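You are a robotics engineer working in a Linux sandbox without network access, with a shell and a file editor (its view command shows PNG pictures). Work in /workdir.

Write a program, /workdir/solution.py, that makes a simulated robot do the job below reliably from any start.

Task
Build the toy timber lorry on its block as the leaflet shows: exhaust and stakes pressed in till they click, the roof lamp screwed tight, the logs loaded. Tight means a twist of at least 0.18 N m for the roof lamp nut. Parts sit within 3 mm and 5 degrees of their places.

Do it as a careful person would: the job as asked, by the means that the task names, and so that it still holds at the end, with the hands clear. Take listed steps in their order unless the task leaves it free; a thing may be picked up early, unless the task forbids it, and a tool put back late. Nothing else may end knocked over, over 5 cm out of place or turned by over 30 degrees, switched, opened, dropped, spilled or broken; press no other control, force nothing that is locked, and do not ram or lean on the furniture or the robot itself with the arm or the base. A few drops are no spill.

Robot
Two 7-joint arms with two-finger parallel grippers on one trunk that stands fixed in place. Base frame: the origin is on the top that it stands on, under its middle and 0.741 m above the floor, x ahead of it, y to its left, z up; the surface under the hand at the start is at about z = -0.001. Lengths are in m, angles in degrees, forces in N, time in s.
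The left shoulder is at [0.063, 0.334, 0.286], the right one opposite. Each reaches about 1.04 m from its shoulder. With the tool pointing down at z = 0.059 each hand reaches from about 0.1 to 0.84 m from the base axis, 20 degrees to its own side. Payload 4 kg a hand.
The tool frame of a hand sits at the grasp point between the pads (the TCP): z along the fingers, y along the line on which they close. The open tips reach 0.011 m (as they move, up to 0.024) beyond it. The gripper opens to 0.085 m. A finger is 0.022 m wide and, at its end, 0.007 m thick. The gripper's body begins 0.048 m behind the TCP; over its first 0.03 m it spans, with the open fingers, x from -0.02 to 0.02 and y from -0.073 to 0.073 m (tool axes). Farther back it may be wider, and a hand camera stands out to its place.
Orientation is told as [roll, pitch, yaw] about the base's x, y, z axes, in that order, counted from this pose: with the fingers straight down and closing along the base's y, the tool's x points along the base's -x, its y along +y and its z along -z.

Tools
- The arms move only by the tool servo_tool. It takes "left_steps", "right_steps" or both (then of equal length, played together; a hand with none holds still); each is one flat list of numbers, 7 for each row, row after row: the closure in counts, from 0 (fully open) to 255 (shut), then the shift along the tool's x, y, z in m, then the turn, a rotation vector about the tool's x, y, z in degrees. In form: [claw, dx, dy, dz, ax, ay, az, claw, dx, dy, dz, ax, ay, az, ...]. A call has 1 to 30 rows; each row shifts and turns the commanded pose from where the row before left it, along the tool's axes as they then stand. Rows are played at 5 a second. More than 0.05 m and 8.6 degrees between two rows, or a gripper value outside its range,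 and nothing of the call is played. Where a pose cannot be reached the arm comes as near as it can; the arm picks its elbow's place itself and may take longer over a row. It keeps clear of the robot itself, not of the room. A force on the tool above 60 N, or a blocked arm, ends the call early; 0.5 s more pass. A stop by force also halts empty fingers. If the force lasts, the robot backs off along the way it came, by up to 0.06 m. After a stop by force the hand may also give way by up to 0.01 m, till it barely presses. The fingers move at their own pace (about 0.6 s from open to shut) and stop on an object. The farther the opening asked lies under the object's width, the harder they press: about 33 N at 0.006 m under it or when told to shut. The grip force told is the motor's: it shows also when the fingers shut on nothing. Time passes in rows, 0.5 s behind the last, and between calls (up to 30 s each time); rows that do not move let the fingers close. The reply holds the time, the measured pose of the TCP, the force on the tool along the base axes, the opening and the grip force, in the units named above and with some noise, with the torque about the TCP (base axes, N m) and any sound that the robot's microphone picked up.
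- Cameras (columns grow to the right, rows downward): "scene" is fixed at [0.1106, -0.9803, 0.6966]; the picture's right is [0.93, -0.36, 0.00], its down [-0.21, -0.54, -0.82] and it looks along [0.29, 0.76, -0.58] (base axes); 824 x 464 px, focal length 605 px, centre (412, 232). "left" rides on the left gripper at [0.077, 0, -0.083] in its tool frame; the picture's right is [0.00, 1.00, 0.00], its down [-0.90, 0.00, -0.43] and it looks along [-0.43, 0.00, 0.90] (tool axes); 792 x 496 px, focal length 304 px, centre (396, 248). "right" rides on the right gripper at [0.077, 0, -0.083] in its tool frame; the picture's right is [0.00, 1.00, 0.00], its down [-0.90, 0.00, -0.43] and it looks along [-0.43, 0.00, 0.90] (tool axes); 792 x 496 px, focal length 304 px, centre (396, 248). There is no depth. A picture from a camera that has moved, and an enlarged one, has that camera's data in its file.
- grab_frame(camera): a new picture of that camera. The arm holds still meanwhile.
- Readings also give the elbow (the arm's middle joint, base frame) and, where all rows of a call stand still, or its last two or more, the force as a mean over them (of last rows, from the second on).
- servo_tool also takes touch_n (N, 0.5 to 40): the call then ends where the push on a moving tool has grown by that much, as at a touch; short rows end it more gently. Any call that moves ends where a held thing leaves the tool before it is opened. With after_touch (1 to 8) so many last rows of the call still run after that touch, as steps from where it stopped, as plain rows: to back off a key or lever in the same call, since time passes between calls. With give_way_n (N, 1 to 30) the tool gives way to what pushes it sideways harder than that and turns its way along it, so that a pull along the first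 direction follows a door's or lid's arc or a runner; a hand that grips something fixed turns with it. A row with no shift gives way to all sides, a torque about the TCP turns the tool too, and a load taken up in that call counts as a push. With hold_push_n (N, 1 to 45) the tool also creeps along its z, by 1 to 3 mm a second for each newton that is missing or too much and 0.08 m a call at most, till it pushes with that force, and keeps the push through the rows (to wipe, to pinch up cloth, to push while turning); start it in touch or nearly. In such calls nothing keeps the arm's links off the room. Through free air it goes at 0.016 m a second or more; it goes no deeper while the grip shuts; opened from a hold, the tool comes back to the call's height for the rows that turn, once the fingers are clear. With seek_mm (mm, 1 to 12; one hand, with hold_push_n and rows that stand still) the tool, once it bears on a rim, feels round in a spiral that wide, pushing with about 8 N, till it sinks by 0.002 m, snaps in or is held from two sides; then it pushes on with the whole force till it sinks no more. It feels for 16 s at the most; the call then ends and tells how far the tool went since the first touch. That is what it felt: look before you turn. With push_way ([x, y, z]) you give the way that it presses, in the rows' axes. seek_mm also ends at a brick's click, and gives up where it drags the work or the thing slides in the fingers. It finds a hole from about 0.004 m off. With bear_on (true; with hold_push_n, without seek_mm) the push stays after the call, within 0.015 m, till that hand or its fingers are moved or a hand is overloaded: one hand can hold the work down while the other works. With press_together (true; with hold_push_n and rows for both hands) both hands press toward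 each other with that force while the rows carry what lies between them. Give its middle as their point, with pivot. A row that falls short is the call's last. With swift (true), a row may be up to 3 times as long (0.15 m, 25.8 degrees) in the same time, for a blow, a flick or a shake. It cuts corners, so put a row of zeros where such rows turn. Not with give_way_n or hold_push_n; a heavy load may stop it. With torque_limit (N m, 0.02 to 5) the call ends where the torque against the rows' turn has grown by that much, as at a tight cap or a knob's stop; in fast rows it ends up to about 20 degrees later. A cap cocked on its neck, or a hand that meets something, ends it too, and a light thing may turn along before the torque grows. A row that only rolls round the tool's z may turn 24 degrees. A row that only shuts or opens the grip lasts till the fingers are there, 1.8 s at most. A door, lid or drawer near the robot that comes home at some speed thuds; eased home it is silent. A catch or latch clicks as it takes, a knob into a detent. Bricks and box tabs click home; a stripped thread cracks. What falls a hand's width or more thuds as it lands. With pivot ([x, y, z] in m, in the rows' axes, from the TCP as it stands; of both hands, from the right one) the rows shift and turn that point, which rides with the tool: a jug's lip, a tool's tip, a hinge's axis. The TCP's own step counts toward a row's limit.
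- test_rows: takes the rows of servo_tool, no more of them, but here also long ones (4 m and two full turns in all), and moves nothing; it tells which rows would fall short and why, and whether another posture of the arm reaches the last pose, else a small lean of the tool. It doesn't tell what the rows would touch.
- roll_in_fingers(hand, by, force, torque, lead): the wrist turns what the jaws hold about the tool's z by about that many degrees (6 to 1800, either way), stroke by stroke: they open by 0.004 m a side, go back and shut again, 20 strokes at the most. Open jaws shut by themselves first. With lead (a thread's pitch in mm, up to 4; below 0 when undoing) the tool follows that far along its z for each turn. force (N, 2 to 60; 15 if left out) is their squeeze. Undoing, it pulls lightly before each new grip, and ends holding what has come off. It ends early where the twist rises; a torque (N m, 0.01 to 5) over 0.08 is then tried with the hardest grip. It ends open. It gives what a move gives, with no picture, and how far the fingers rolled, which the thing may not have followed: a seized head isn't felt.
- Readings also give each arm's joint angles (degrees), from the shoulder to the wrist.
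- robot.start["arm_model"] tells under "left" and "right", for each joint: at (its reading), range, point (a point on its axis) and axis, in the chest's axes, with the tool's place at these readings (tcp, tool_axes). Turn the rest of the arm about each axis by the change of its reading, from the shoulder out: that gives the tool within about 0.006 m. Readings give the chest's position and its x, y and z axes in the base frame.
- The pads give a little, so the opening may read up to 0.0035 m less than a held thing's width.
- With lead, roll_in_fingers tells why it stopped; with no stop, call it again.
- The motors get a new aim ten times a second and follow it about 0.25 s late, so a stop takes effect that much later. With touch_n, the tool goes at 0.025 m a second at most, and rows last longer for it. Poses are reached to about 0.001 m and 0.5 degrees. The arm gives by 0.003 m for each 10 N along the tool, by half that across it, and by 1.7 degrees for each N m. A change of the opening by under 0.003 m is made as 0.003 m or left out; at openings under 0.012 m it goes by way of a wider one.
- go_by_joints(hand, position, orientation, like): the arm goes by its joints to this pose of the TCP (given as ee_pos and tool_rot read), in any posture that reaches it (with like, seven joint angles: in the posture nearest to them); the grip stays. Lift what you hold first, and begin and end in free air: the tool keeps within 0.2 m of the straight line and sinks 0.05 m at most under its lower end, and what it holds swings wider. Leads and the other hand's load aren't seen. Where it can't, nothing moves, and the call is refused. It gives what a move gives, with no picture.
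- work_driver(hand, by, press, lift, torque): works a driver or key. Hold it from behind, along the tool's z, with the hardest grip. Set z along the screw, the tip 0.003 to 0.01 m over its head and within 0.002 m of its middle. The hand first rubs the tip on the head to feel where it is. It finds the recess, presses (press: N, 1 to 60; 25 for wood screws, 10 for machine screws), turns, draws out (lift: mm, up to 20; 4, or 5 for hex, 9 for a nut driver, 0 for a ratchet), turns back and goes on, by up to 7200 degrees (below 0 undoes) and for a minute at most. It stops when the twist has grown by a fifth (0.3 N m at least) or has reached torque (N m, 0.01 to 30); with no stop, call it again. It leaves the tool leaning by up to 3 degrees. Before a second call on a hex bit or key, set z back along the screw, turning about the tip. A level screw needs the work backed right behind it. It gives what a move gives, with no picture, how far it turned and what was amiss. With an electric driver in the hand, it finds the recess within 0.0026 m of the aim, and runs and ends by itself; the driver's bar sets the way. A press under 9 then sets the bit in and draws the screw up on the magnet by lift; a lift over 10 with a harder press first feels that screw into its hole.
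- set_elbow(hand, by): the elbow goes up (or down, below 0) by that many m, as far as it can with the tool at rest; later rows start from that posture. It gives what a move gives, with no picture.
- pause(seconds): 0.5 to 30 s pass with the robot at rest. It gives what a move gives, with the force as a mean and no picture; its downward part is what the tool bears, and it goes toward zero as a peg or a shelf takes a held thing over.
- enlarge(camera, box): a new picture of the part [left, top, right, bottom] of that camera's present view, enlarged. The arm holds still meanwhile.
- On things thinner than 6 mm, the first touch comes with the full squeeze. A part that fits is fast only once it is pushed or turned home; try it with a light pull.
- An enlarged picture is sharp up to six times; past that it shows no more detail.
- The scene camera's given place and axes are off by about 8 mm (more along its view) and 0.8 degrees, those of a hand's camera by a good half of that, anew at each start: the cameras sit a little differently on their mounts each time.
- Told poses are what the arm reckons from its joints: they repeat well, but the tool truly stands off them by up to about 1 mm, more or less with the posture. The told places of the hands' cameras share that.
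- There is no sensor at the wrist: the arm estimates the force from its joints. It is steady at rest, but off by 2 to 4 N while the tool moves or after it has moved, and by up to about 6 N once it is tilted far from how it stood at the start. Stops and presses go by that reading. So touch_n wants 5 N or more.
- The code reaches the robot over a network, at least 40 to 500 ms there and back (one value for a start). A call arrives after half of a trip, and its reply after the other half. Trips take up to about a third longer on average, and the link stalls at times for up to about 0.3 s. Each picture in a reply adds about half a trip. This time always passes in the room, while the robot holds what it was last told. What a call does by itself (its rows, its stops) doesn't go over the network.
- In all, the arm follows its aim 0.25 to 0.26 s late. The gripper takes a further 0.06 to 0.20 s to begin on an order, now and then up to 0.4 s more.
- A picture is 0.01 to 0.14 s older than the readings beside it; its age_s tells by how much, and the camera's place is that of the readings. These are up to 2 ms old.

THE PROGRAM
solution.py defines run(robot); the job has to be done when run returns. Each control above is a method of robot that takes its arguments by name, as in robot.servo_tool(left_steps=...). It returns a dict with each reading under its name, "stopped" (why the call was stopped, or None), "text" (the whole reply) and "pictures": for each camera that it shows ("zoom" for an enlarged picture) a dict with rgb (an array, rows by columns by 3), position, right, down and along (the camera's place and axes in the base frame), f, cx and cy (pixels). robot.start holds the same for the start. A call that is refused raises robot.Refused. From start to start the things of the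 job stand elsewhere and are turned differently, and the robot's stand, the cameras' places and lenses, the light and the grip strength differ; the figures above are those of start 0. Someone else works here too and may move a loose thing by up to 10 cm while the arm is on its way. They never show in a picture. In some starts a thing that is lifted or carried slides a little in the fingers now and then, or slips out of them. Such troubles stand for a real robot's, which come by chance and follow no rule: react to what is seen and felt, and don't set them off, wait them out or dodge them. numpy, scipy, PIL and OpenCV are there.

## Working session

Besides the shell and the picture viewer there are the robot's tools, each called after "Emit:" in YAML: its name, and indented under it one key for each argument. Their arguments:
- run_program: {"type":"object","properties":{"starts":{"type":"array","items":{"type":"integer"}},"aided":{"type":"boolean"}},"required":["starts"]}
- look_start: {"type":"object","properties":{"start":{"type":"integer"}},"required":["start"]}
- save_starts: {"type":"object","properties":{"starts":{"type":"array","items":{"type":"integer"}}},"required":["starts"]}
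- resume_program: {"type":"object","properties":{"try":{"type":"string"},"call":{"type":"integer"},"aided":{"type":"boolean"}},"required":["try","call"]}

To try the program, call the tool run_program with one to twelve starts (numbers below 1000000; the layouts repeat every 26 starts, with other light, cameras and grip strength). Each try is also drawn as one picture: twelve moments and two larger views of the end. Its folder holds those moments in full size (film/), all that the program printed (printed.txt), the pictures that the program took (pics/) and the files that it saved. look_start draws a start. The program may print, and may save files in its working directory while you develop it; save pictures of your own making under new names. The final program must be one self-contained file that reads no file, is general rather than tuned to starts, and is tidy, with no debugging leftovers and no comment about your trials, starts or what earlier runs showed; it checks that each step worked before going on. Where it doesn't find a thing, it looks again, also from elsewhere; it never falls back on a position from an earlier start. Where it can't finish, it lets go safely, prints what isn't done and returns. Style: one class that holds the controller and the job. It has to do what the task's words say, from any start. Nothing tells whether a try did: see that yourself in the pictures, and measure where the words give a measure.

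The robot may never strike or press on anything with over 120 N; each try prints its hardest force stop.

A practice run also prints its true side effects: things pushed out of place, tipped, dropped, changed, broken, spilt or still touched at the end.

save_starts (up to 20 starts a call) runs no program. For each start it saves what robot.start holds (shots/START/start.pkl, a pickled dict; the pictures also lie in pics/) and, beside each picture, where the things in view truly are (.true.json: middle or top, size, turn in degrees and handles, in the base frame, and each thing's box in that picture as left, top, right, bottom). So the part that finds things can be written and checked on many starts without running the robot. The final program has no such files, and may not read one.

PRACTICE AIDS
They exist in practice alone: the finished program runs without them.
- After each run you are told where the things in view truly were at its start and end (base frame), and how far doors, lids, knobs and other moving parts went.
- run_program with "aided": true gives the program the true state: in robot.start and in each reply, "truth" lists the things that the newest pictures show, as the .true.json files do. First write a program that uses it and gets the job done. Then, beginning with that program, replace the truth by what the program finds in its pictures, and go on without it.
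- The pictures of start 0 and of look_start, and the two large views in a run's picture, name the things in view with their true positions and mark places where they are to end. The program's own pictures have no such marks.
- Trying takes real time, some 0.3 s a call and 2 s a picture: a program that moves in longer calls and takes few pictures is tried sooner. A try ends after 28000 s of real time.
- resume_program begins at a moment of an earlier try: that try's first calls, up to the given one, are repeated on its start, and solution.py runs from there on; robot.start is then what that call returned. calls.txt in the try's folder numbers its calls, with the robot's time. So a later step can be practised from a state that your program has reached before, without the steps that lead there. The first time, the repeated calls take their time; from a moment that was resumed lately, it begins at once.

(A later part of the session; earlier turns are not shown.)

```bash
cd /workdir && cat dev/src/70_job.py
```

```text
    # ------------------------------------------------------------ choosing a grip

    def stances(self, hand, tools, lift, most_lean=60):
        """A first cost for each of an array of tool poses: infinite where the arm cannot hold it or lift from it."""
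        lean = np.degrees(np.arccos(np.clip(-tools[..., 2, 2], -1, 1)))
        slope = np.degrees(np.arcsin(np.clip(np.abs(tools[..., 2, 1]), 0, 1)))
        cost, possible = np.full(lean.shape, np.inf), (lean < most_lean + 2) & (slope < 36) & ~self.shunned(hand, tools)
        if possible.any():
            joints, margin = posture(self.arms[hand], [tools[possible], raised(tools[possible], lift)])
            cost[possible] = np.where(margin.min(axis=0) > 4, strain(joints, margin).max(axis=0), np.inf)
        return cost + 4 * lean / most_lean + slope / 5

    def crowding(self, hand, tool, width, opening, bodies):
        """A cost for how little room the hand has on its way to a tool pose; infinite where it would touch."""
        gap = self.room_for(hand, tool, width, bodies, far=6 * MM)
        for lift in (0, 0.012, 0.03, 0.06, 0.1):
            if gap > 0.8 * MM:
                gap = min(gap, self.room_for(hand, backed(tool, lift), opening, bodies, far=6 * MM))
        return 0.1 * (6 - gap / MM) ** 2 if gap > 0.8 * MM else np.inf

    def best_stance(self, hand, tools, costs, width, plays, bodies, limit):
        """The cheapest of the tool poses, room included: its cost, its index and the opening for the fingers."""
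        best = (limit, None, None)
        for i in np.argsort(costs)[:40]:
            for rank, play in enumerate(plays):
                if costs[i] + rank * 0.7 < best[0]:
                    cost = costs[i] + rank * 0.7 + self.crowding(hand, tools[i], width, min(width + play, OPEN), bodies)
                    if cost < best[0]:
                        best = (cost, i, min(width + play, OPEN))
        return best

    def plan(self, thing, wish, hands=HANDS, near=None, bodies=None):
        """The best hand and grip to take a part up and put it at one of the wished poses, or None.

        For a rough wish a makeshift will do, and a part that lies aslant may be gripped as if it lay more nearly level.
        """
        grips, bodies, spins = grips_of(thing.kind), bodies or self.bodies(thing), symmetries(thing.kind)
        level = unspun(thing.kind, squared(thing.kind, thing.pose), thing.pose)
        shares = (0, 0.35, 0.65, 1) if wish.rough and offset(level, thing.pose)[1] > 4 else (0,)
        poses = np.concatenate([nudged(thing.pose, share * difference(level, thing.pose)) @ spins for share in shares])
        picks, puts = poses @ grips.poses[:, None], wish.goals @ grips.poses[:, None]
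        detour = 0 if near is None else (np.abs(picks - near) @ (0.5, 0.5, 0.5, 10)).sum(axis=-1)
        options, askew = [], np.repeat(shares, len(spins))
        for hand in hands:
            pick_costs = self.stances(hand, picks, 0.07) + detour + MAKESHIFT * askew
            useful = np.flatnonzero(np.isfinite(pick_costs).any(axis=1) & (wish.rough | (grips.costs < MAKESHIFT)))
            put_costs = self.stances(hand, puts[useful], wish.lift, wish.lean) + wish.costs
            for g, costs in zip(useful, put_costs):
                own = grips.costs[g] + 0.3 * (hand in self.parked)
                options.append((own + pick_costs[g].min() + costs.min(), own, hand, g, pick_costs[g], costs))
        best = SimpleNamespace(cost=1000.0)
        for count, (least, own, hand, g, pick_costs, put_costs) in enumerate(sorted(options, key=lambda option: option[0])):
            if least > best.cost - 0.05 or count > (60 if best.cost < 1000 else 400):
                break
            width, model = grips.widths[g], hand_model(round(grips.widths[g] / MM) + 7)
            if clearance(apply(grips.poses[g], model.points), model.radii, [(thing.shape, np.eye(4))]) < 2.4 * MM:
                continue
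            pick_costs[(askew > 0) & ~holds(thing, picks[g], width)] += 3 * MAKESHIFT
            pick, i, opening = self.best_stance(hand, picks[g], pick_costs, width, (0.014, 7 * MM), bodies,
                                                best.cost - own - put_costs.min())
            if i is not None:
                put, j, _ = self.best_stance(hand, puts[g], put_costs, width, (6 * MM,), bodies, best.cost - own - pick)
                if j is not None:
                    best = SimpleNamespace(cost=own + pick + put, hand=hand, grip=grips.poses[g], width=width, opening=opening,
                                           tool=picks[g, i], goal=wish.goals[j])
        self.log("plan", thing.kind, *([best.hand, "%.1f" % best.cost, "grip", pp(best.grip), "pick", pp(best.tool), "put", pp(best.goal @ best.grip), round(best.opening / MM)] if best.cost < 1000 else ["NONE"]))  #DBG
        return best if best.cost < 1000 else None

    def seat(self, step):
        """Where the step's part belongs, going by the part that takes it."""
        return self.of_kind(step.host)[0].pose @ shift(*step.place - np.array(ORIGINS[step.host]) * MM)

    def seat_wish(self, step):
        """The poses at which the step's part may be let go; a log may roll the last bit down beside its neighbour."""
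        drops, spins = np.array([0, 4, 8, 11, 13, 16] if step.kind == "log" else [0]), symmetries(step.kind)
        spins = spins[::3] if step.kind == "log" else spins
        return SimpleNamespace(goals=np.concatenate([raised(self.seat(step), drop * MM) @ spins for drop in drops]),
                               costs=np.repeat(drops / 3, len(spins)), lift=step.depth + 0.02, rough=False,
                               lean={"nut": 1, "stake": 45, "exhaust": 45}.get(step.kind, 60))

    def righting(self, pose, bodies):
        """A cost for reaching a part that lies on its side with the hand leaning toward the part's top."""
        place, yaw = apply(pose, 0.04 * Z) + 0.03 * Z, heading(pose, 2)
        tools = np.array([tool_pose(place, yaw, 45), tool_pose(place, yaw + 180, -45)])
        return min(self.best_stance(hand, tools, self.stances(hand, tools, 0.04), 0.03, (0,), bodies, 20)[0] for hand in HANDS)

    def rest_wish(self, thing, count, spins):
        """Poses at which a part can be laid down on a bare piece of the board, the right way up for choice.

        The more often a part has been tried, the more freely its place is chosen.
        """
        cell, bodies, dice = 5 * MM, self.bodies(thing), np.random.default_rng(abs(thing.tries))
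        ticks = [np.arange(-half - cell, half + 2 * cell, cell) for half in BOARD_SIZE / 2]
        spots = apply(self.board, grid(*ticks, [0]))
        bare = np.abs(top_of(bodies, spots) - spots[:, 2]) < MM
        room = cv2.distanceTransform(np.uint8(bare).reshape(len(ticks[0]), -1), cv2.DIST_L2, 3) * cell
        goals, costs, face_costs = [], [], (70 * (thing.kind in PRESS_FITS), 70, 30, 30, 30, 30)
        for face, yaw in grid(RESTS[thing.kind], range(0, 360, 30)):
            rest = turn(Z, yaw) @ resting(thing.shape, FACES[face])
            least = cv2.erode(room, footprint(thing.shape, rest, cell), borderType=cv2.BORDER_CONSTANT, borderValue=0).ravel()
            prices = np.where(least > 0.01, np.maximum(0.05 - least, 0) * 150, np.inf) + face_costs[face]
            prices += np.linalg.norm((spots - MIDDLE)[:, :2], axis=1) * 10 + dice.uniform(0, 4) * max(thing.tries - 1, 0)
            for _ in range(count):
                i = prices.argmin()
                goal = shift(*spots[i]) @ pose_of(self.board[:3, :3]) @ rest
                sideways = face > 1 and thing.kind not in LOOSE_FITS and np.isfinite(prices[i])
                goals.append(goal @ spins)
                costs += [prices[i] + (self.righting(goal, bodies) if sideways else 0)] * len(spins)
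                prices[np.linalg.norm(spots - spots[i], axis=1) < 0.12] = np.inf
        return SimpleNamespace(goals=np.concatenate(goals), costs=np.array(costs), lift=0.05, rough=True, lean=60)

    # ------------------------------------------------------------ taking a part up

    def free(self, hand, tool, room=0.012):
        return (posture(self.arms[hand], tool)[1] > 4 and not self.shunned(hand, tool)
                and self.room_for(hand, tool, self.width(hand), self.bodies(), self.load(hand)) > room)

    def hover_over(self, thing, hand, tool):
        """A pose over the grip from which the hand's camera sees the part."""
        top = apply(thing.pose, thing.shape.box)[:, 2].max()
        for height in (0.045, 0.03, 0.015):
            hover = backed(tool, max(min(top, tool[2, 3] + 0.04) + height + finger_reach(self.width(hand)) - tool[2, 3], 0.04))
            if posture(self.arms[hand], hover)[1] > 4:
                break
        return hover

    def side_view(self, thing, hand, tool):
        """A view of a part from beside the line of the grip, with the hand turned as for the grip."""
        heart, span = apply(thing.pose, thing.shape.heart), max(0.21, 2.6 * thing.shape.size)
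        poses = [pose_of(tool[:3, :3], heart - tool[:3, :3] @ (far * span * unit(SIGHT + (x, y, 0)) + self.mounts[hand][:3, 3]))
                 for far in (1, 1.3) for x, y in ((0, 0.4), (0, -0.4), (0.2, 0), (-0.25, 0.4), (-0.25, -0.4))]
        for pose in poses:
            if self.free(hand, pose, 0.02):
                self.travel(hand, pose)
                self.settle()
                return self.photograph(hand, self.around(thing))
        return self.look_at(heart, span, self.around(thing), hands=[hand])

    def approach(self, thing, wish):
        """Looks closely at a part and brings a hand over it; tells the plan, or None where no grip serves the wish."""
        plan = self.plan(thing, wish)
        if plan is None:
            return None
        hand = plan.hand
        self.set_fingers(hand, plan.opening)
        views = [self.side_view(thing, hand, plan.tool)]
        self.locate(thing, views)
        if not thing.clear and thing.kind == "bonnet":
            self.inspect(thing, views)
        for looks in range(4):
            near, plan = plan.tool, self.plan(thing, wish, [hand], plan.tool)
            if plan is None and len(views) == 1:
                self.inspect(thing, views)
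                plan = self.plan(thing, wish, [hand], near)
            if plan is None:
                return None
            hover = self.hover_over(thing, hand, plan.tool)
            if len(views) > 1 and self.arrived(hand, hover, 0.02, 12):
                break
            self.travel(hand, hover)
            if looks < 3:
                self.settle()
                views = [views[0], self.photograph(hand, self.around(thing))]
                self.locate(thing, views, 6 * MM)
                if not thing.clear:
                    self.inspect(thing, views)
        return plan

    def take(self, thing, wish):
        """Grips a part so that the wish can be met, and lifts it; tells the plan, or None."""
        plan = self.approach(thing, wish)
        if plan is None:
            return None
        hand = plan.hand
        if abs(self.width(hand) - plan.opening) > 2 * MM:
            self.set_fingers(hand, plan.opening)
        self.follow(hand, [backed(plan.tool, 0.035)], 0.012, 4)
        stopped = self.follow(hand, [backed(plan.tool, 0.03), backed(plan.tool, 8 * MM)], 4 * MM, touch_n=8)
        stopped = stopped or self.follow(hand, [plan.tool], 2.5 * MM, touch_n=8)
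        if not stopped and not self.arrived(hand, plan.tool, 1.5 * MM, 1.5):
            self.log("  short", pp(inverse(plan.tool) @ self.tool(hand)))  #DBG
            stopped = self.follow(hand, [plan.tool], 2.5 * MM, touch_n=8)
        if not self.arrived(hand, plan.tool, 2.5 * MM):
            self.log("  short", pp(inverse(plan.tool) @ self.tool(hand)))  #DBG
            self.back_off(thing, plan, "force" not in (stopped or ""))
            raise Trouble(f"the fingers do not get down to the {thing.kind}")
        self.set_fingers(hand, 0)
        self.log("gripped", thing.kind, "width %.1f of %.1f" % (self.width(hand) / MM, plan.width / MM), "off", pp(inverse(plan.tool) @ self.tool(hand)), self.reading[hand + "_grip_force"])  #DBG
        if abs(self.width(hand) - plan.width) > 5 * MM:
            self.set_fingers(hand, plan.opening)
            self.back_off(thing, plan, False)
            raise Trouble(f"the fingers have not got the {thing.kind}")
        missed = inverse(self.tool(hand)) @ plan.tool
        thing.in_hand, thing.width, thing.hand = shift(missed[0, 3], 0, missed[2, 3]) @ inverse(plan.grip), plan.width, hand
        self.held = thing
        self.lift(hand)
        return plan

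    def back_off(self, thing, plan, unreached):
        """Leaves a grip that has failed; unless it may have been bad luck, later plans keep away from it."""
        thing.misses += 1
        if unreached or thing.misses > 1:
            self.avoided[plan.hand].append(plan.tool)
        self.follow(plan.hand, [backed(self.tool(plan.hand), 0.06)], 0.015)

    def lift(self, hand):
        """Lifts the held part straight up, until it is over all that stands under or through it."""
        start, thing = self.tool(hand), self.held
        body = apply(start @ thing.in_hand, grid(*map(np.arange, thing.shape.low, thing.shape.high + 4 * MM, [4 * MM] * 3)))
        rise = np.clip(top_of(self.bodies(), body).max() + 0.012 - body[:, 2].min(), 0.04, 0.16)
        self.follow(hand, [raised(start, 0.015)], 5 * MM)
        self.check_hold(hand)
        self.follow(hand, [raised(start, rise)], 0.012)
        self.check_hold(hand)

    def check_hold(self, hand):
        """Notices a part that has slipped out of the fingers, and looks for it."""
        thing = self.held
        if thing and thing.hand == hand and self.width(hand) < thing.width - 6 * MM:
            self.held, near = None, self.tool(hand)[:3, 3]
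            self.log("DROPPED", thing.kind, near)  #DBG
            self.follow(hand, [raised(self.tool(hand), 0.05)], 0.015)
            self.set_fingers(hand, 0.06)
            self.lose(thing, near)
            raise Trouble(f"the {thing.kind} slipped out")

    def fit_in_hand(self, view):
        """Fits the held part to a view and notes how it lies in the hand.

        The outline of a small round part tells little of its distance, so that is taken to slide only up or down.
        """
        thing, tool, small = self.held, view.tool, self.held.kind in UPRIGHTS
        up = backed(tool, 1)[:3, 3] - tool[:3, 3]
        axes = np.c_[np.cross(tool[:3, 1], up), tool[:3, 1], up]
        spread = [0.1 * MM, 0.3 * MM, MM, 0.3, 0.2, 0.3] if small else [2 * MM, 0.3 * MM, 2 * MM, 1, 4, 1]
        found = fit(thing.shape, tool @ thing.in_hand, [view], spread, reach=2 * MM, axes=axes)
        if found.share < 0.7:
            poses = [tool @ turn(Y, angle) @ thing.in_hand for angle in np.arange(-12, 13) * min(0.15 / thing.shape.size, 2)]
            shifts = grid([0] if small else np.arange(-12, 13), [0], np.arange(-16, 9)) * MM @ axes.T
            start = best_match(thing.shape, poses, shifts, [view], 1.2 * MM)[0]
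            slid = fit(thing.shape, start, [view], spread, reach=2 * MM, axes=axes)
            found = slid if slid.share > found.share + 0.12 * small else found
        self.log("in hand", thing.kind, pp(inverse(tool) @ found.pose @ inverse(thing.in_hand)), "%.2f" % found.share)  #DBG
        if found.share > 0.45:
            thing.in_hand = unspun(thing.kind, inverse(tool) @ found.pose, thing.in_hand)
        return found.share > 0.45

    def let_go(self, hand, rise=0.07):
        thing, self.held = self.held, None
        thing.pose = self.tool(hand) @ thing.in_hand
        self.set_fingers(hand, thing.width + 6 * MM)
        self.follow(hand, [backed(self.tool(hand), 0.03)], 8 * MM)
        self.follow(hand, [raised(self.tool(hand), rise - 0.03)], 0.02)
```

```bash
cd /workdir && cat dev/src/60_base.py
```

```text
# ---------------------------------------------------------------- the controller

HANDS = {"left": 1, "right": -1}
OTHER = {"left": "right", "right": "left"}
OPEN = 0.0853
MIDDLE = np.array([0.45, 0.0, 0.0])
PICTURE = np.array([792, 496])
SIGHT = np.array([-np.sin(np.radians(9)), 0, np.cos(np.radians(9))])


class Trouble(Exception):
    """A step went wrong; the job may try it again."""


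class Unreached(Trouble):
    """The arm could not take up a pose."""


class Unseen(Trouble):
    """A search of the whole table was in vain."""


class LorryBuilder:
    """The controller of both arms, and the job."""

    def __init__(self, robot):
        self.robot, self.reading = robot, robot.start
        self.arms = {hand: make_arm(robot.start["arm_model"][hand], robot.start["chest position"]) for hand in HANDS}
        self.claws, self.aims = dict.fromkeys(HANDS, 0), {hand: self.tool(hand) for hand in HANDS}
        self.told_mounts = {hand: inverse(self.tool(hand)) @ camera_of(robot.start["pictures"][hand]) for hand in HANDS}
        self.mounts = dict(self.told_mounts)
        self.lenses = {hand: robot.start["pictures"][hand]["f"] for hand in HANDS}
        self.parked, self.avoided = set(), {hand: [] for hand in HANDS}
        self.fixtures = [(STAND, np.eye(4)), (TABLE, shift(z=0.28))]
        self.things, self.held, self.heard, self.trouble = [], None, "", ""
        self.steps = [SimpleNamespace(kind=kind, host=host, place=np.array(place) * MM, depth=depth * MM, part=None, doubt=None)
                      for kind, host, place, depth in STEPS]
        self.board, self.floor, self.block_lost = None, [], False

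    # ------------------------------------------------------------ readings and moves

    def command(self, name, **arguments):
        try:
            reply = getattr(self.robot, name)(**arguments)
        except self.robot.Refused as refusal:
            raise Unreached(str(refusal)) from refusal
        if "left_ee_pos" in reply:
            self.reading = reply
        if "hand" in arguments:
            self.aims[arguments["hand"]] = self.tool(arguments["hand"])
        self.heard += " ".join(row for row in reply["text"].splitlines() if row.startswith("heard"))
        self.log_call(name, arguments, reply)  #DBG
        return reply

    def tool(self, hand):
        roll, pitch, yaw = self.reading[hand + "_tool_rot"]
        return tool_pose(self.reading[hand + "_ee_pos"], yaw, pitch, roll)

    def width(self, hand):
        return self.reading[hand + "_width"]

    def joints(self, hand):
        return np.array(self.reading[hand + "_joint angles"], float)

    def set_fingers(self, hand, width):
        self.claws[hand] = int(np.clip(round(255 * (1 - width / OPEN)), 0, 255))
        self.command("servo_tool", **{hand + "_steps": [self.claws[hand]] + [0] * 6})

    def follow(self, hand, poses, stride=0.035, swing=7.5, **options):
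        """Moves the tool straight from pose to pose, in rows no longer than the stride, and tells why it stopped."""
        path, rows = [self.aims[hand]], []
        for pose in poses:
            metres, degrees = offset(pose, path[-1])
            count = int(max(metres / stride, degrees / swing) + 0.999) or 1
            step = difference(pose, path[-1]) / count
            for _ in range(count):
                path.append(nudged(path[-1], step))
                row = inverse(path[-2]) @ path[-1]
                rows.append([self.claws[hand], *row[:3, 3], *np.degrees(rotvec(row))])
        for first in range(0, len(rows), 30):
            steps = {hand + "_steps": np.ravel(rows[first:first + 30]).tolist()}
            stopped = self.command("servo_tool", **steps, **options)["stopped"]
            self.note_aim(hand, path[first:first + 31], stopped)
            if stopped or not self.arrived(hand, path[first:first + 31][-1], 0.025, 8):
                return stopped or "fell short"
        return None

    def note_aim(self, hand, path, stopped):
        """Keeps track of the commanded pose, from which the next rows count; the measured one scatters about it."""
        aim, tool = path[-1], self.tool(hand)
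        if stopped and "row's line" in stopped:
            poses = [nudged(a, t * difference(b, a)) for a, b in zip(path, path[1:]) for t in np.arange(1, 6) / 5]
            aim = min(poses, key=lambda pose: np.linalg.norm(pose[:3, 3] - tool[:3, 3]))
        elif stopped:
            aim = tool
        metres, degrees = offset(aim, tool)
        pressing = np.linalg.norm(self.reading[hand + "_contact_force"]) > 4
        if not pressing:
            aim = nudged(aim, difference(tool, aim) * (0.25 if metres < 2.5 * MM and degrees < 1.5 else 1))
        self.aims[hand] = aim

    def arrived(self, hand, goal, metres=4 * MM, degrees=2.0):
        return all(np.less(offset(self.tool(hand), goal), (metres, degrees)))

    def unwind(self, hand, goal):
        """Takes the arm by its joints, in short legs and high up, to the elbow-up posture for a pose."""
        first, last = self.joints(hand), posture(self.arms[hand], goal)[0]
        legs = np.linspace(first, last, int(np.abs(last - first).max() / 70) + 2)[1:]
        for joints, pose in zip(legs, [forward(self.arms[hand], joints) for joints in legs[:-1]] + [goal]):
            angles = Rotation.from_matrix((pose @ DOWN)[:3, :3]).as_euler("xyz", degrees=True)
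            self.command("go_by_joints", hand=hand, position=aloft(pose)[:3, 3].tolist(), orientation=angles.tolist(),
                         like=joints.tolist())

    def raise_elbow(self, hand):
        if elbow_and_wrist(self.arms[hand], self.tool(hand))[0][2] - self.reading[hand + "_elbow"][2] > 0.012:
            self.command("set_elbow", hand=hand, by=0.3)

    def bodies(self, *without):
        """Everything known that stands about, as (shape, pose) pairs."""
        return self.fixtures + [(thing.shape, thing.pose) for thing in self.things
                                if thing is not self.held and all(thing is not other for other in without)]

    def load(self, hand):
        """Points, in the tool's axes, that outline what the hand holds."""
        return apply(self.held.in_hand, skin_of(self.held.kind)) if self.held and self.held.hand == hand else None

    def room_for(self, hand, tool, width, bodies, load=None, far=0.03):
        """The least gap that the hand, its forearm and a load, given in the tool's axes, leave to the bodies."""
        model = hand_model(round(width / MM))
        elbow, wrist = elbow_and_wrist(self.arms[hand], tool)
        links = np.r_[np.linspace(apply(tool, -0.24 * Z), wrist, 3), np.linspace(wrist, elbow, 7)[1:5]]
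        own = model.points if load is None else np.r_[model.points, load]
        radii = np.r_[model.radii, np.zeros(len(own) - len(model.radii)), np.full(len(links), 0.05)]
        return clearance(np.r_[apply(tool, own), links], radii, bodies, far)

    def shunned(self, hand, tools):
        """Which of an array of tool poses lie near, over or under one that the hand has failed at."""
        near = np.zeros(tools.shape[:-2], bool)
        for pose in self.avoided[hand]:
            gaps = np.abs(tools - pose)
            near |= (gaps[..., :3, 3] < (0.02, 0.02, 0.1)).all(axis=-1) & (gaps[..., :3, :3] < 0.25).all(axis=(-1, -2))
        return near

    def forgive(self):
        self.avoided = {hand: [] for hand in HANDS}

    def route(self, hand, goal):
        """Poses that lead past the robot's posts and over everything else to above the goal."""
        arm, start = self.arms[hand], self.tool(hand)
        first, last = posture(arm, [start, goal])[0]
        first[6] += 360 * round((self.joints(hand)[6] - first[6]) / 360)
        count = int(max(np.abs(last - first).max() / 6.5, offset(goal, start)[0] / 0.03)) + 2
        poses = [start] + [forward(arm, joints) for joints in np.linspace(first, last, count)[1:-1]] + [goal]
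        heights = np.linspace(start[2, 3], goal[2, 3], count)
        stand, *bodies = self.bodies()

        def room(i, obstacles):
            return self.room_for(hand, raised(poses[i], heights[i] - poses[i][2, 3]), self.width(hand), obstacles, self.load(hand))

        for i in range(1, count - 1):
            while room(i, [stand]) < 0.02 and poses[i][0, 3] < 0.35:
                poses[i] = shift(0.01) @ poses[i]
            while room(i, bodies) < 0.02 and heights[i] < 0.5:
                heights[i] += 0.015
        heights = np.maximum(heights, np.maximum(np.r_[heights[1:], 0], np.r_[0, heights[:-1]]))
        heights = np.minimum(np.maximum.accumulate(heights), np.maximum.accumulate(heights[::-1])[::-1])
        return [raised(pose, height - pose[2, 3]) for pose, height in zip(poses, heights)]

    def travel(self, hand, goal):
        """Takes the hand to a pose in free air, with the other hand out of the way; a pose out of reach is not tried again."""
        self.park(OTHER[hand])
        self.parked.discard(hand)
        try:
            self.fly(hand, goal)
        except Unreached:
            self.avoided[hand].append(goal)
            raise

    def fly(self, hand, goal):
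        self.raise_elbow(hand)
        path = self.route(hand, goal)
        self.follow(hand, path)
        self.check_hold(hand)
        if not self.arrived(hand, path[-1], 10 * MM, 4):
            self.log("fly by joints", hand, pp(self.tool(hand)), pp(goal), self.joints(hand), posture(self.arms[hand], goal))  #DBG
            self.follow(hand, [aloft(self.tool(hand))])
            self.unwind(hand, goal)
            self.check_hold(hand)
            if not self.arrived(hand, aloft(goal), 10 * MM, 4):
                raise Unreached("the arm does not get there")
        if not self.arrived(hand, goal):
            self.follow(hand, [goal], 0.02)
        self.check_hold(hand)
        if not self.arrived(hand, goal, 6 * MM, 3):
            raise Unreached("the arm does not get there")

    def park(self, hand):
        if hand not in self.parked:
            rest = tool_pose((0.33, 0.62 * HANDS[hand], 0.35), 180 + 45 * HANDS[hand])
            self.fly(hand, rest)
            if abs(self.joints(hand)[2]) > 30:
                self.unwind(hand, rest)
            self.parked.add(hand)

    # ------------------------------------------------------------ pictures

    def enlarge(self, hand, left, top, wide):
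        wide = min(wide, PICTURE[0])
        size = PICTURE * wide / PICTURE[0]
        corner = np.clip((left, top), 0, PICTURE - size)
        return self.command("enlarge", camera=hand, box=np.r_[corner, corner + size].tolist())["pictures"]["zoom"]

    def photograph(self, hand, points=None):
        """A view from the hand's camera, enlarged so far that it just shows the points."""
        if points is None:
            picture = self.enlarge(hand, 172, 0, 448)
        else:
            lens = SimpleNamespace(camera=self.tool(hand) @ self.mounts[hand], f=self.lenses[hand], middle=PICTURE / 2)
            pixels = np.clip(project(lens, points)[0], 0, PICTURE)
            size = PICTURE * max((np.ptp(pixels, axis=0) / PICTURE).max(), 1 / 6)
            picture = self.enlarge(hand, *(pixels.min(axis=0) + pixels.max(axis=0) - size) / 2, size[0])
        tool = camera_of(picture) @ inverse(self.told_mounts[hand])
        view = make_view(picture, tool @ self.mounts[hand], [(hand_model(round(self.width(hand) / MM)), tool)])
        view.tool = tool
        if self.floor:
            note_backdrop(view, self.board, self.fixtures[:2])
        self.log_view(hand, picture, view)  #DBG
        return view

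    def settle(self):
        self.command("pause", seconds=0.6)

    def calibrate(self, hand):
        """Finds how the camera truly sits on the hand from the look of the finger pads."""
        self.set_fingers(hand, 0.079)
        self.settle()
        picture = self.enlarge(hand, 216, 215, 360)
        self.log_pads(hand, picture)  #DBG
        self.told_mounts[hand] = inverse(self.tool(hand)) @ camera_of(picture)
        pads, view = pads_shape(self.width(hand)), make_view(picture, self.told_mounts[hand])
        shifts = grid(*[np.arange(-18, 19, 1.5) * MM] * 3)
        scores = match(pads, np.eye(4), shifts, [view], 1.2 * MM)
        fits = [fit(pads, shift(*shifts[i]), [view], [0.01] * 3 + [0.6] * 3, reach=2 * MM) for i in np.argsort(-scores)[:3]]
        best = max(fits, key=lambda found: found.share)
        self.log("pads", hand, difference(best.pose, np.eye(4)) * ([1e3] * 3 + [57.3] * 3), best.share, scores.max())  #DBG
        self.mounts[hand] = inverse(best.pose) @ self.told_mounts[hand]

    def viewpoint(self, target, span, way=-Z, hands=HANDS):
        """A hand and a tool pose whose camera sees the target from the span, as nearly along the way as can be."""
        angles = grid((-25, 0, 25), (-35, -20, -5, 9, 25, 40), range(0, 360, 15))
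        tools = np.tile(np.eye(4), (len(angles), 1, 1))
        tools[:, :3, :3] = Rotation.from_euler("xyz", angles, degrees=True).as_matrix() @ DOWN[:3, :3]
        sights = tools[:, :3, :3] @ SIGHT
        tools[:, :3, 3] = target - span * sights - tools[:, :3, :3] @ self.mounts["left"][:3, 3]
        options = []
        for hand in hands:
            joints, margin = posture(self.arms[hand], tools)
            cost = (np.degrees(np.arccos(np.clip(sights @ way, -1, 1))) / 12 + np.abs(joints - self.joints(hand)).max(axis=1) / 90
                    + strain(joints, margin) + 0.5 * (hand in self.parked))
            options += [(cost[i], hand, i) for i in np.flatnonzero((margin > 6) & ~self.shunned(hand, tools))]
        bodies = self.bodies()
        for _, hand, i in sorted(options):
            eye = target - span * sights[i]
            if self.room_for(hand, tools[i], self.width(hand), bodies) > 0.02 and not any(
                    cast(shape, apply(inverse(pose), eye), (target - eye)[None] @ pose[:3, :3])[0][0] < 1 - 0.05 / span
                    for shape, pose in bodies if shape is not TABLE):
                return hand, tools[i]
        raise Trouble("no place to look from")

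    def look_at(self, target, span, points=None, **wishes):
        hand, tool = self.viewpoint(target, span, **wishes)
        self.travel(hand, tool)
        self.settle()
        return self.photograph(hand, points)

    # ------------------------------------------------------------ the survey

    def wake(self):
        """Lifts both hands above everything and sets up their cameras."""
        for hand in HANDS:
            self.follow(hand, [aloft(self.tool(hand))])
        for hand in sorted(HANDS, key=lambda h: -HANDS[h] * self.tool(h)[1, 3]):
            self.park(hand)
            self.calibrate(hand)

    def overview(self):
        """Views of the whole board and the table around it, from high up."""
        first = [make_view(picture, camera_of(picture)) for name, picture in self.robot.start["pictures"].items()]
        for view, name in zip(first, self.robot.start["pictures"]):
            if name in HANDS:
                view.covers = [(hand_model(85), view.camera @ inverse(self.told_mounts[name]))]
        views, aims = [], []
        for _ in range(12):
            self.board = locate_board(first + views + views)
            self.log("board", self.board[:3, 3], np.degrees(rotvec(self.board)))  #DBG
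            spots = [spot for spot in apply(self.board, grid((-0.32, 0, 0.32), (-0.14, 0.14), [0]))
                     if all(np.linalg.norm(spot - aim) > 0.07 for aim in aims)]
            if not spots:
                break
            aims.append(min(spots, key=lambda spot: np.linalg.norm(spot - (aims[-1] if aims else Y))))
            views.append(self.look_at(aims[-1], 0.5))
        return views

    def survey(self):
        """Finds the board, the leaflet and all the parts."""
        views = self.overview()
        board = fit_board(self.board, views)
        leaflet = fit_leaflet(board.pose, views)
        self.log("board", pp(board.pose), board.share, "leaflet", pp(inverse(board.pose) @ leaflet.pose), leaflet.share)  #DBG
        if board.share < 0.55:
            raise Trouble("the parts board is not to be seen")
        self.board = board.pose
        self.floor = [(BOARD, self.board), (TABLE, raised(self.board, -BOARD_THICKNESS))]
        self.fixtures = [(STAND, np.eye(4)), (LEAFLET, leaflet.pose)] + self.floor
        for view in views:
            note_backdrop(view, self.board, self.fixtures[:2])
        for kind in COUNTS:
            self.discover(kind, views, self.ground(apply(self.board, corners((-0.62, -0.42, 0), (0.55, 0.45, 0)))), 0.95)

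    # ------------------------------------------------------------ keeping track of the parts

    def of_kind(self, kind):
        return [thing for thing in self.things if thing.kind == kind]

    def lorry(self):
        """The block and what is built on it."""
        return [(thing.shape, thing.pose) for thing in self.things if thing.placed]

    def screens(self, *without):
        """The bodies that can hide something from a camera."""
        return [body for body in self.bodies(*without) if body[0] is not TABLE]

    def ground(self, around, cell=3 * MM):
        """A grid of spots on the table and the board that spans the given points."""
        xs, ys = (np.arange(low, high, cell) for low, high in zip(around.min(axis=0)[:2], around.max(axis=0)))
        spots = grid(xs, ys, [0.0])
        spots[:, 2] = np.maximum(np.minimum(top_of(self.floor, spots), self.board[2, 3]), top_of(self.lorry(), spots))
        return spots.reshape(len(xs), len(ys), 3)

    def discover(self, kind, views, spots, sure=np.inf):
        """Adds the missing parts of a kind that the views show."""
        seen, hints = [thing.pose for thing in self.of_kind(kind)], [self.board @ socket for socket in SOCKETS.get(kind, [])]
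        for _ in range(2):
            finds = detect(kind, self.missing(kind), views, spots, self.screens(), seen, hints) if self.missing(kind) else []
            seen += [one.pose for one in finds]
            if all([self.adopt(kind, one.pose, one.rating > sure) for one in finds]):
                break

    def missing(self, kind):
        return COUNTS[kind] - len(self.of_kind(kind))

    def adopt(self, kind, pose, sure):
        """Adds a find to the known parts and tells whether it did; one that is not sure must stand close looks from two sides."""
        thing, views = SimpleNamespace(kind=kind, shape=SHAPES[kind], pose=pose, placed=False, clear=False, tries=0, misses=0), []
        self.things.append(thing)
        self.log("found", kind, pp(pose), sure, self.error(thing))  #DBG

        def stands(lean, bearing):
            views.append(self.look_at(apply(thing.pose, thing.shape.heart), 0.2 + thing.shape.size, self.around(thing),
                                      way=unit(lean * turn(Z, heading(pose) + bearing)[:3, 0] - Z)))
            return self.refit(thing, views)

        try:
            sure = sure or stands(0.3, 90) and stands(0.45, 250) and self.gap_around(thing, thing.pose, self.lorry()) > -4 * MM
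        except Trouble:
            sure = False
        if not sure:
            self.forget(thing)
        return sure

    def forget(self, thing):
        self.things = [other for other in self.things if other is not thing]

    def search(self, kind, near):
        """Looks for a missing part: about the given point from several sides first, then farther and farther around it."""
        missing = self.missing(kind)
        aims = [(near, 0.36, -Z)] + [(near, 0.36, unit(0.55 * turn(Z, angle)[:3, 0] - Z)) for angle in (0, 120, 240)]
        aims += [(near + 0.2 * turn(Z, angle)[:3, 0], 0.42, -Z) for angle in (0, 90, 180, 270)]
        aims += [(spot, 0.5, -Z) for spot in apply(self.board, grid((-0.42, -0.14, 0.14, 0.42), (-0.24, 0.16), [0]))]
        views = []
        for count, (aim, span, way) in enumerate(aims, 1):
            try:
                views.append(self.look_at(self.ground(np.array([aim, aim + MM]))[0, 0], span, way=way))
            except Trouble:
                continue
            self.discover(kind, views[-3:], self.ground(np.array([aim - 0.6 * span, aim + 0.6 * span])))
            if count == 4 and self.missing(kind) == missing:
                found = tumbled(kind, views, np.r_[near[:2], self.board[2, 3]], self.screens())
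                if found.rating > 0.72:
                    self.adopt(kind, found.pose, False)
            if self.missing(kind) < missing:
                return
        raise Unseen(f"the {kind} is nowhere to be seen")

    def repose(self, thing, pose, eye):
        """The nearest pose, as seen from the eye, in which a loose part would stand in its socket or rest on level ground."""
        for socket in SOCKETS.get(thing.kind, []):
            if offset(pose, self.board @ socket)[0] < 8 * MM and pose[2, 2] > 0.95:
                return shift(*pose[:2, 3], (self.board @ socket)[2, 3])
        pose = squared(thing.kind, pose)
        body, sight = apply(pose, grid(*np.linspace(thing.shape.low, thing.shape.high, 14).T)), unit(eye - pose[:3, 3])
        ground = np.percentile(top_of(self.bodies(thing), body), 72)
        return shift(*sight / max(sight[2], 0.5) * (ground - body[:, 2].min())) @ pose

    @staticmethod
    def gap_around(thing, pose, bodies):
        skin = apply(pose, skin_of(thing.kind))
        return clearance(skin, np.zeros(len(skin)), bodies)

    def afloat(self, thing, pose):
        """How far a part at this pose would hang over, or sink into, what is under it."""
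        return abs(self.gap_around(thing, pose, self.bodies(thing)))

    def refit(self, thing, views, reach=0.012):
        """Fits a loose part anew to close views, and notes whether they settle which way round it lies."""
        kind, shape, others, fits = thing.kind, thing.shape, self.screens(thing), []
        heart, free = apply(thing.pose, shape.heart), [6 * MM] * 3 + [10] * 3
        poses = [shift(*heart) @ turn(Z, angle * min(0.1 / shape.size, 4)) @ shift(*-heart) @ thing.pose for angle in range(-2, 3)]
        start = best_match(shape, poses, square(reach, 1.5 * MM, np.arange(-2, 3) * reach / 3), views, 2 * MM, others)[0]
        start = levelled(kind, unspun(kind, fit(shape, start, views, free, others, 3 * MM).pose, thing.pose))
        for pose in [start] if thing.clear else look_alikes(kind, start):
            found = fit(shape, pose, views, free, others, 2 * MM if pose is start else 3 * MM)
            found.share -= 0.04 * max(self.afloat(thing, found.pose) / MM - 2, 0)
            level = fit(shape, self.repose(thing, found.pose, views[-1].camera[:3, 3]), views,
                        [6 * MM, 6 * MM, 0.3 * MM, 0.02, 0.02, 10], others, 2 * MM)
            sunk = 0 if kind in SOCKETS else 0.04 * max(self.afloat(thing, level.pose) / MM - 3, 0)
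            found = level if level.share - sunk > found.share - 0.06 else found
            found.pose = levelled(kind, unspun(kind, found.pose, pose))
            found.misfit = red_misfit(shape, found.pose, views, others)
            fits.append(found)
        best, *rivals = sorted(fits, key=lambda found: found.misfit / 2 - found.support)
        twins = [other.pose for other in self.of_kind(kind) if other is not thing]
        newest = fit(shape, best.pose, views[-1:], [MM] * 3 + [1] * 3, others, 2 * MM)
        gone = newest.share < 0.3 and newest.support < -10
        self.log("refit", kind, pp(best.pose), "share %.2f new %.2f rating %.2f" % (best.share, newest.share, rating(shape, best, views, others)), [(round(f.support), round(f.misfit)) for f in [best] + rivals[:4]], self.error(thing, best.pose))  #DBG
        if gone or rating(shape, best, views, others) < 0.72 or not apart(shape, best.pose, twins):
            return False

        def beaten(rival):
            same_up = rival.pose[:3, 2] @ best.pose[:3, 2] > 0.95
            if offset(unspun(kind, rival.pose, best.pose), best.pose)[1] < 18 or rival.misfit - best.misfit > 50:
                return True
            return best.support - rival.support > (4 if kind in SPINS else 9) and not (same_up and "red" in shape.paint)

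        thing.pose, thing.clear = best.pose, all(map(beaten, rivals))
        return True

    @staticmethod
    def around(thing, margin=0.02):
        return apply(thing.pose, corners(thing.shape.low - margin, thing.shape.high + margin))

    def lose(self, thing, near):
        self.forget(thing)
        self.search(thing.kind, near)

    def locate(self, thing, views, reach=0.012):
        """Refits a loose part; one that has gone is searched for."""
        if not self.refit(thing, views, reach):
            self.lose(thing, thing.pose[:3, 3])
            raise Trouble(f"the {thing.kind} is not where it was")

    def inspect(self, thing, views=()):
        """Looks at a part from several sides, until it is plain which way round it lies."""
        good, front = list(views), heading(thing.pose)
        for turns in (35, 200, 110, 290):
            view = self.look_at(apply(thing.pose, thing.shape.heart), max(0.22, 2.6 * thing.shape.size), self.around(thing),
                                way=unit(-Z - 0.65 * turn(Z, front + turns)[:3, 0]))
            if self.refit(thing, good + [view]):
                good.append(view)
                if thing.clear and len(good) > 1:
                    return
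        if len(good) == len(views):
            self.locate(thing, [view], 0.02)
        thing.clear = True
```

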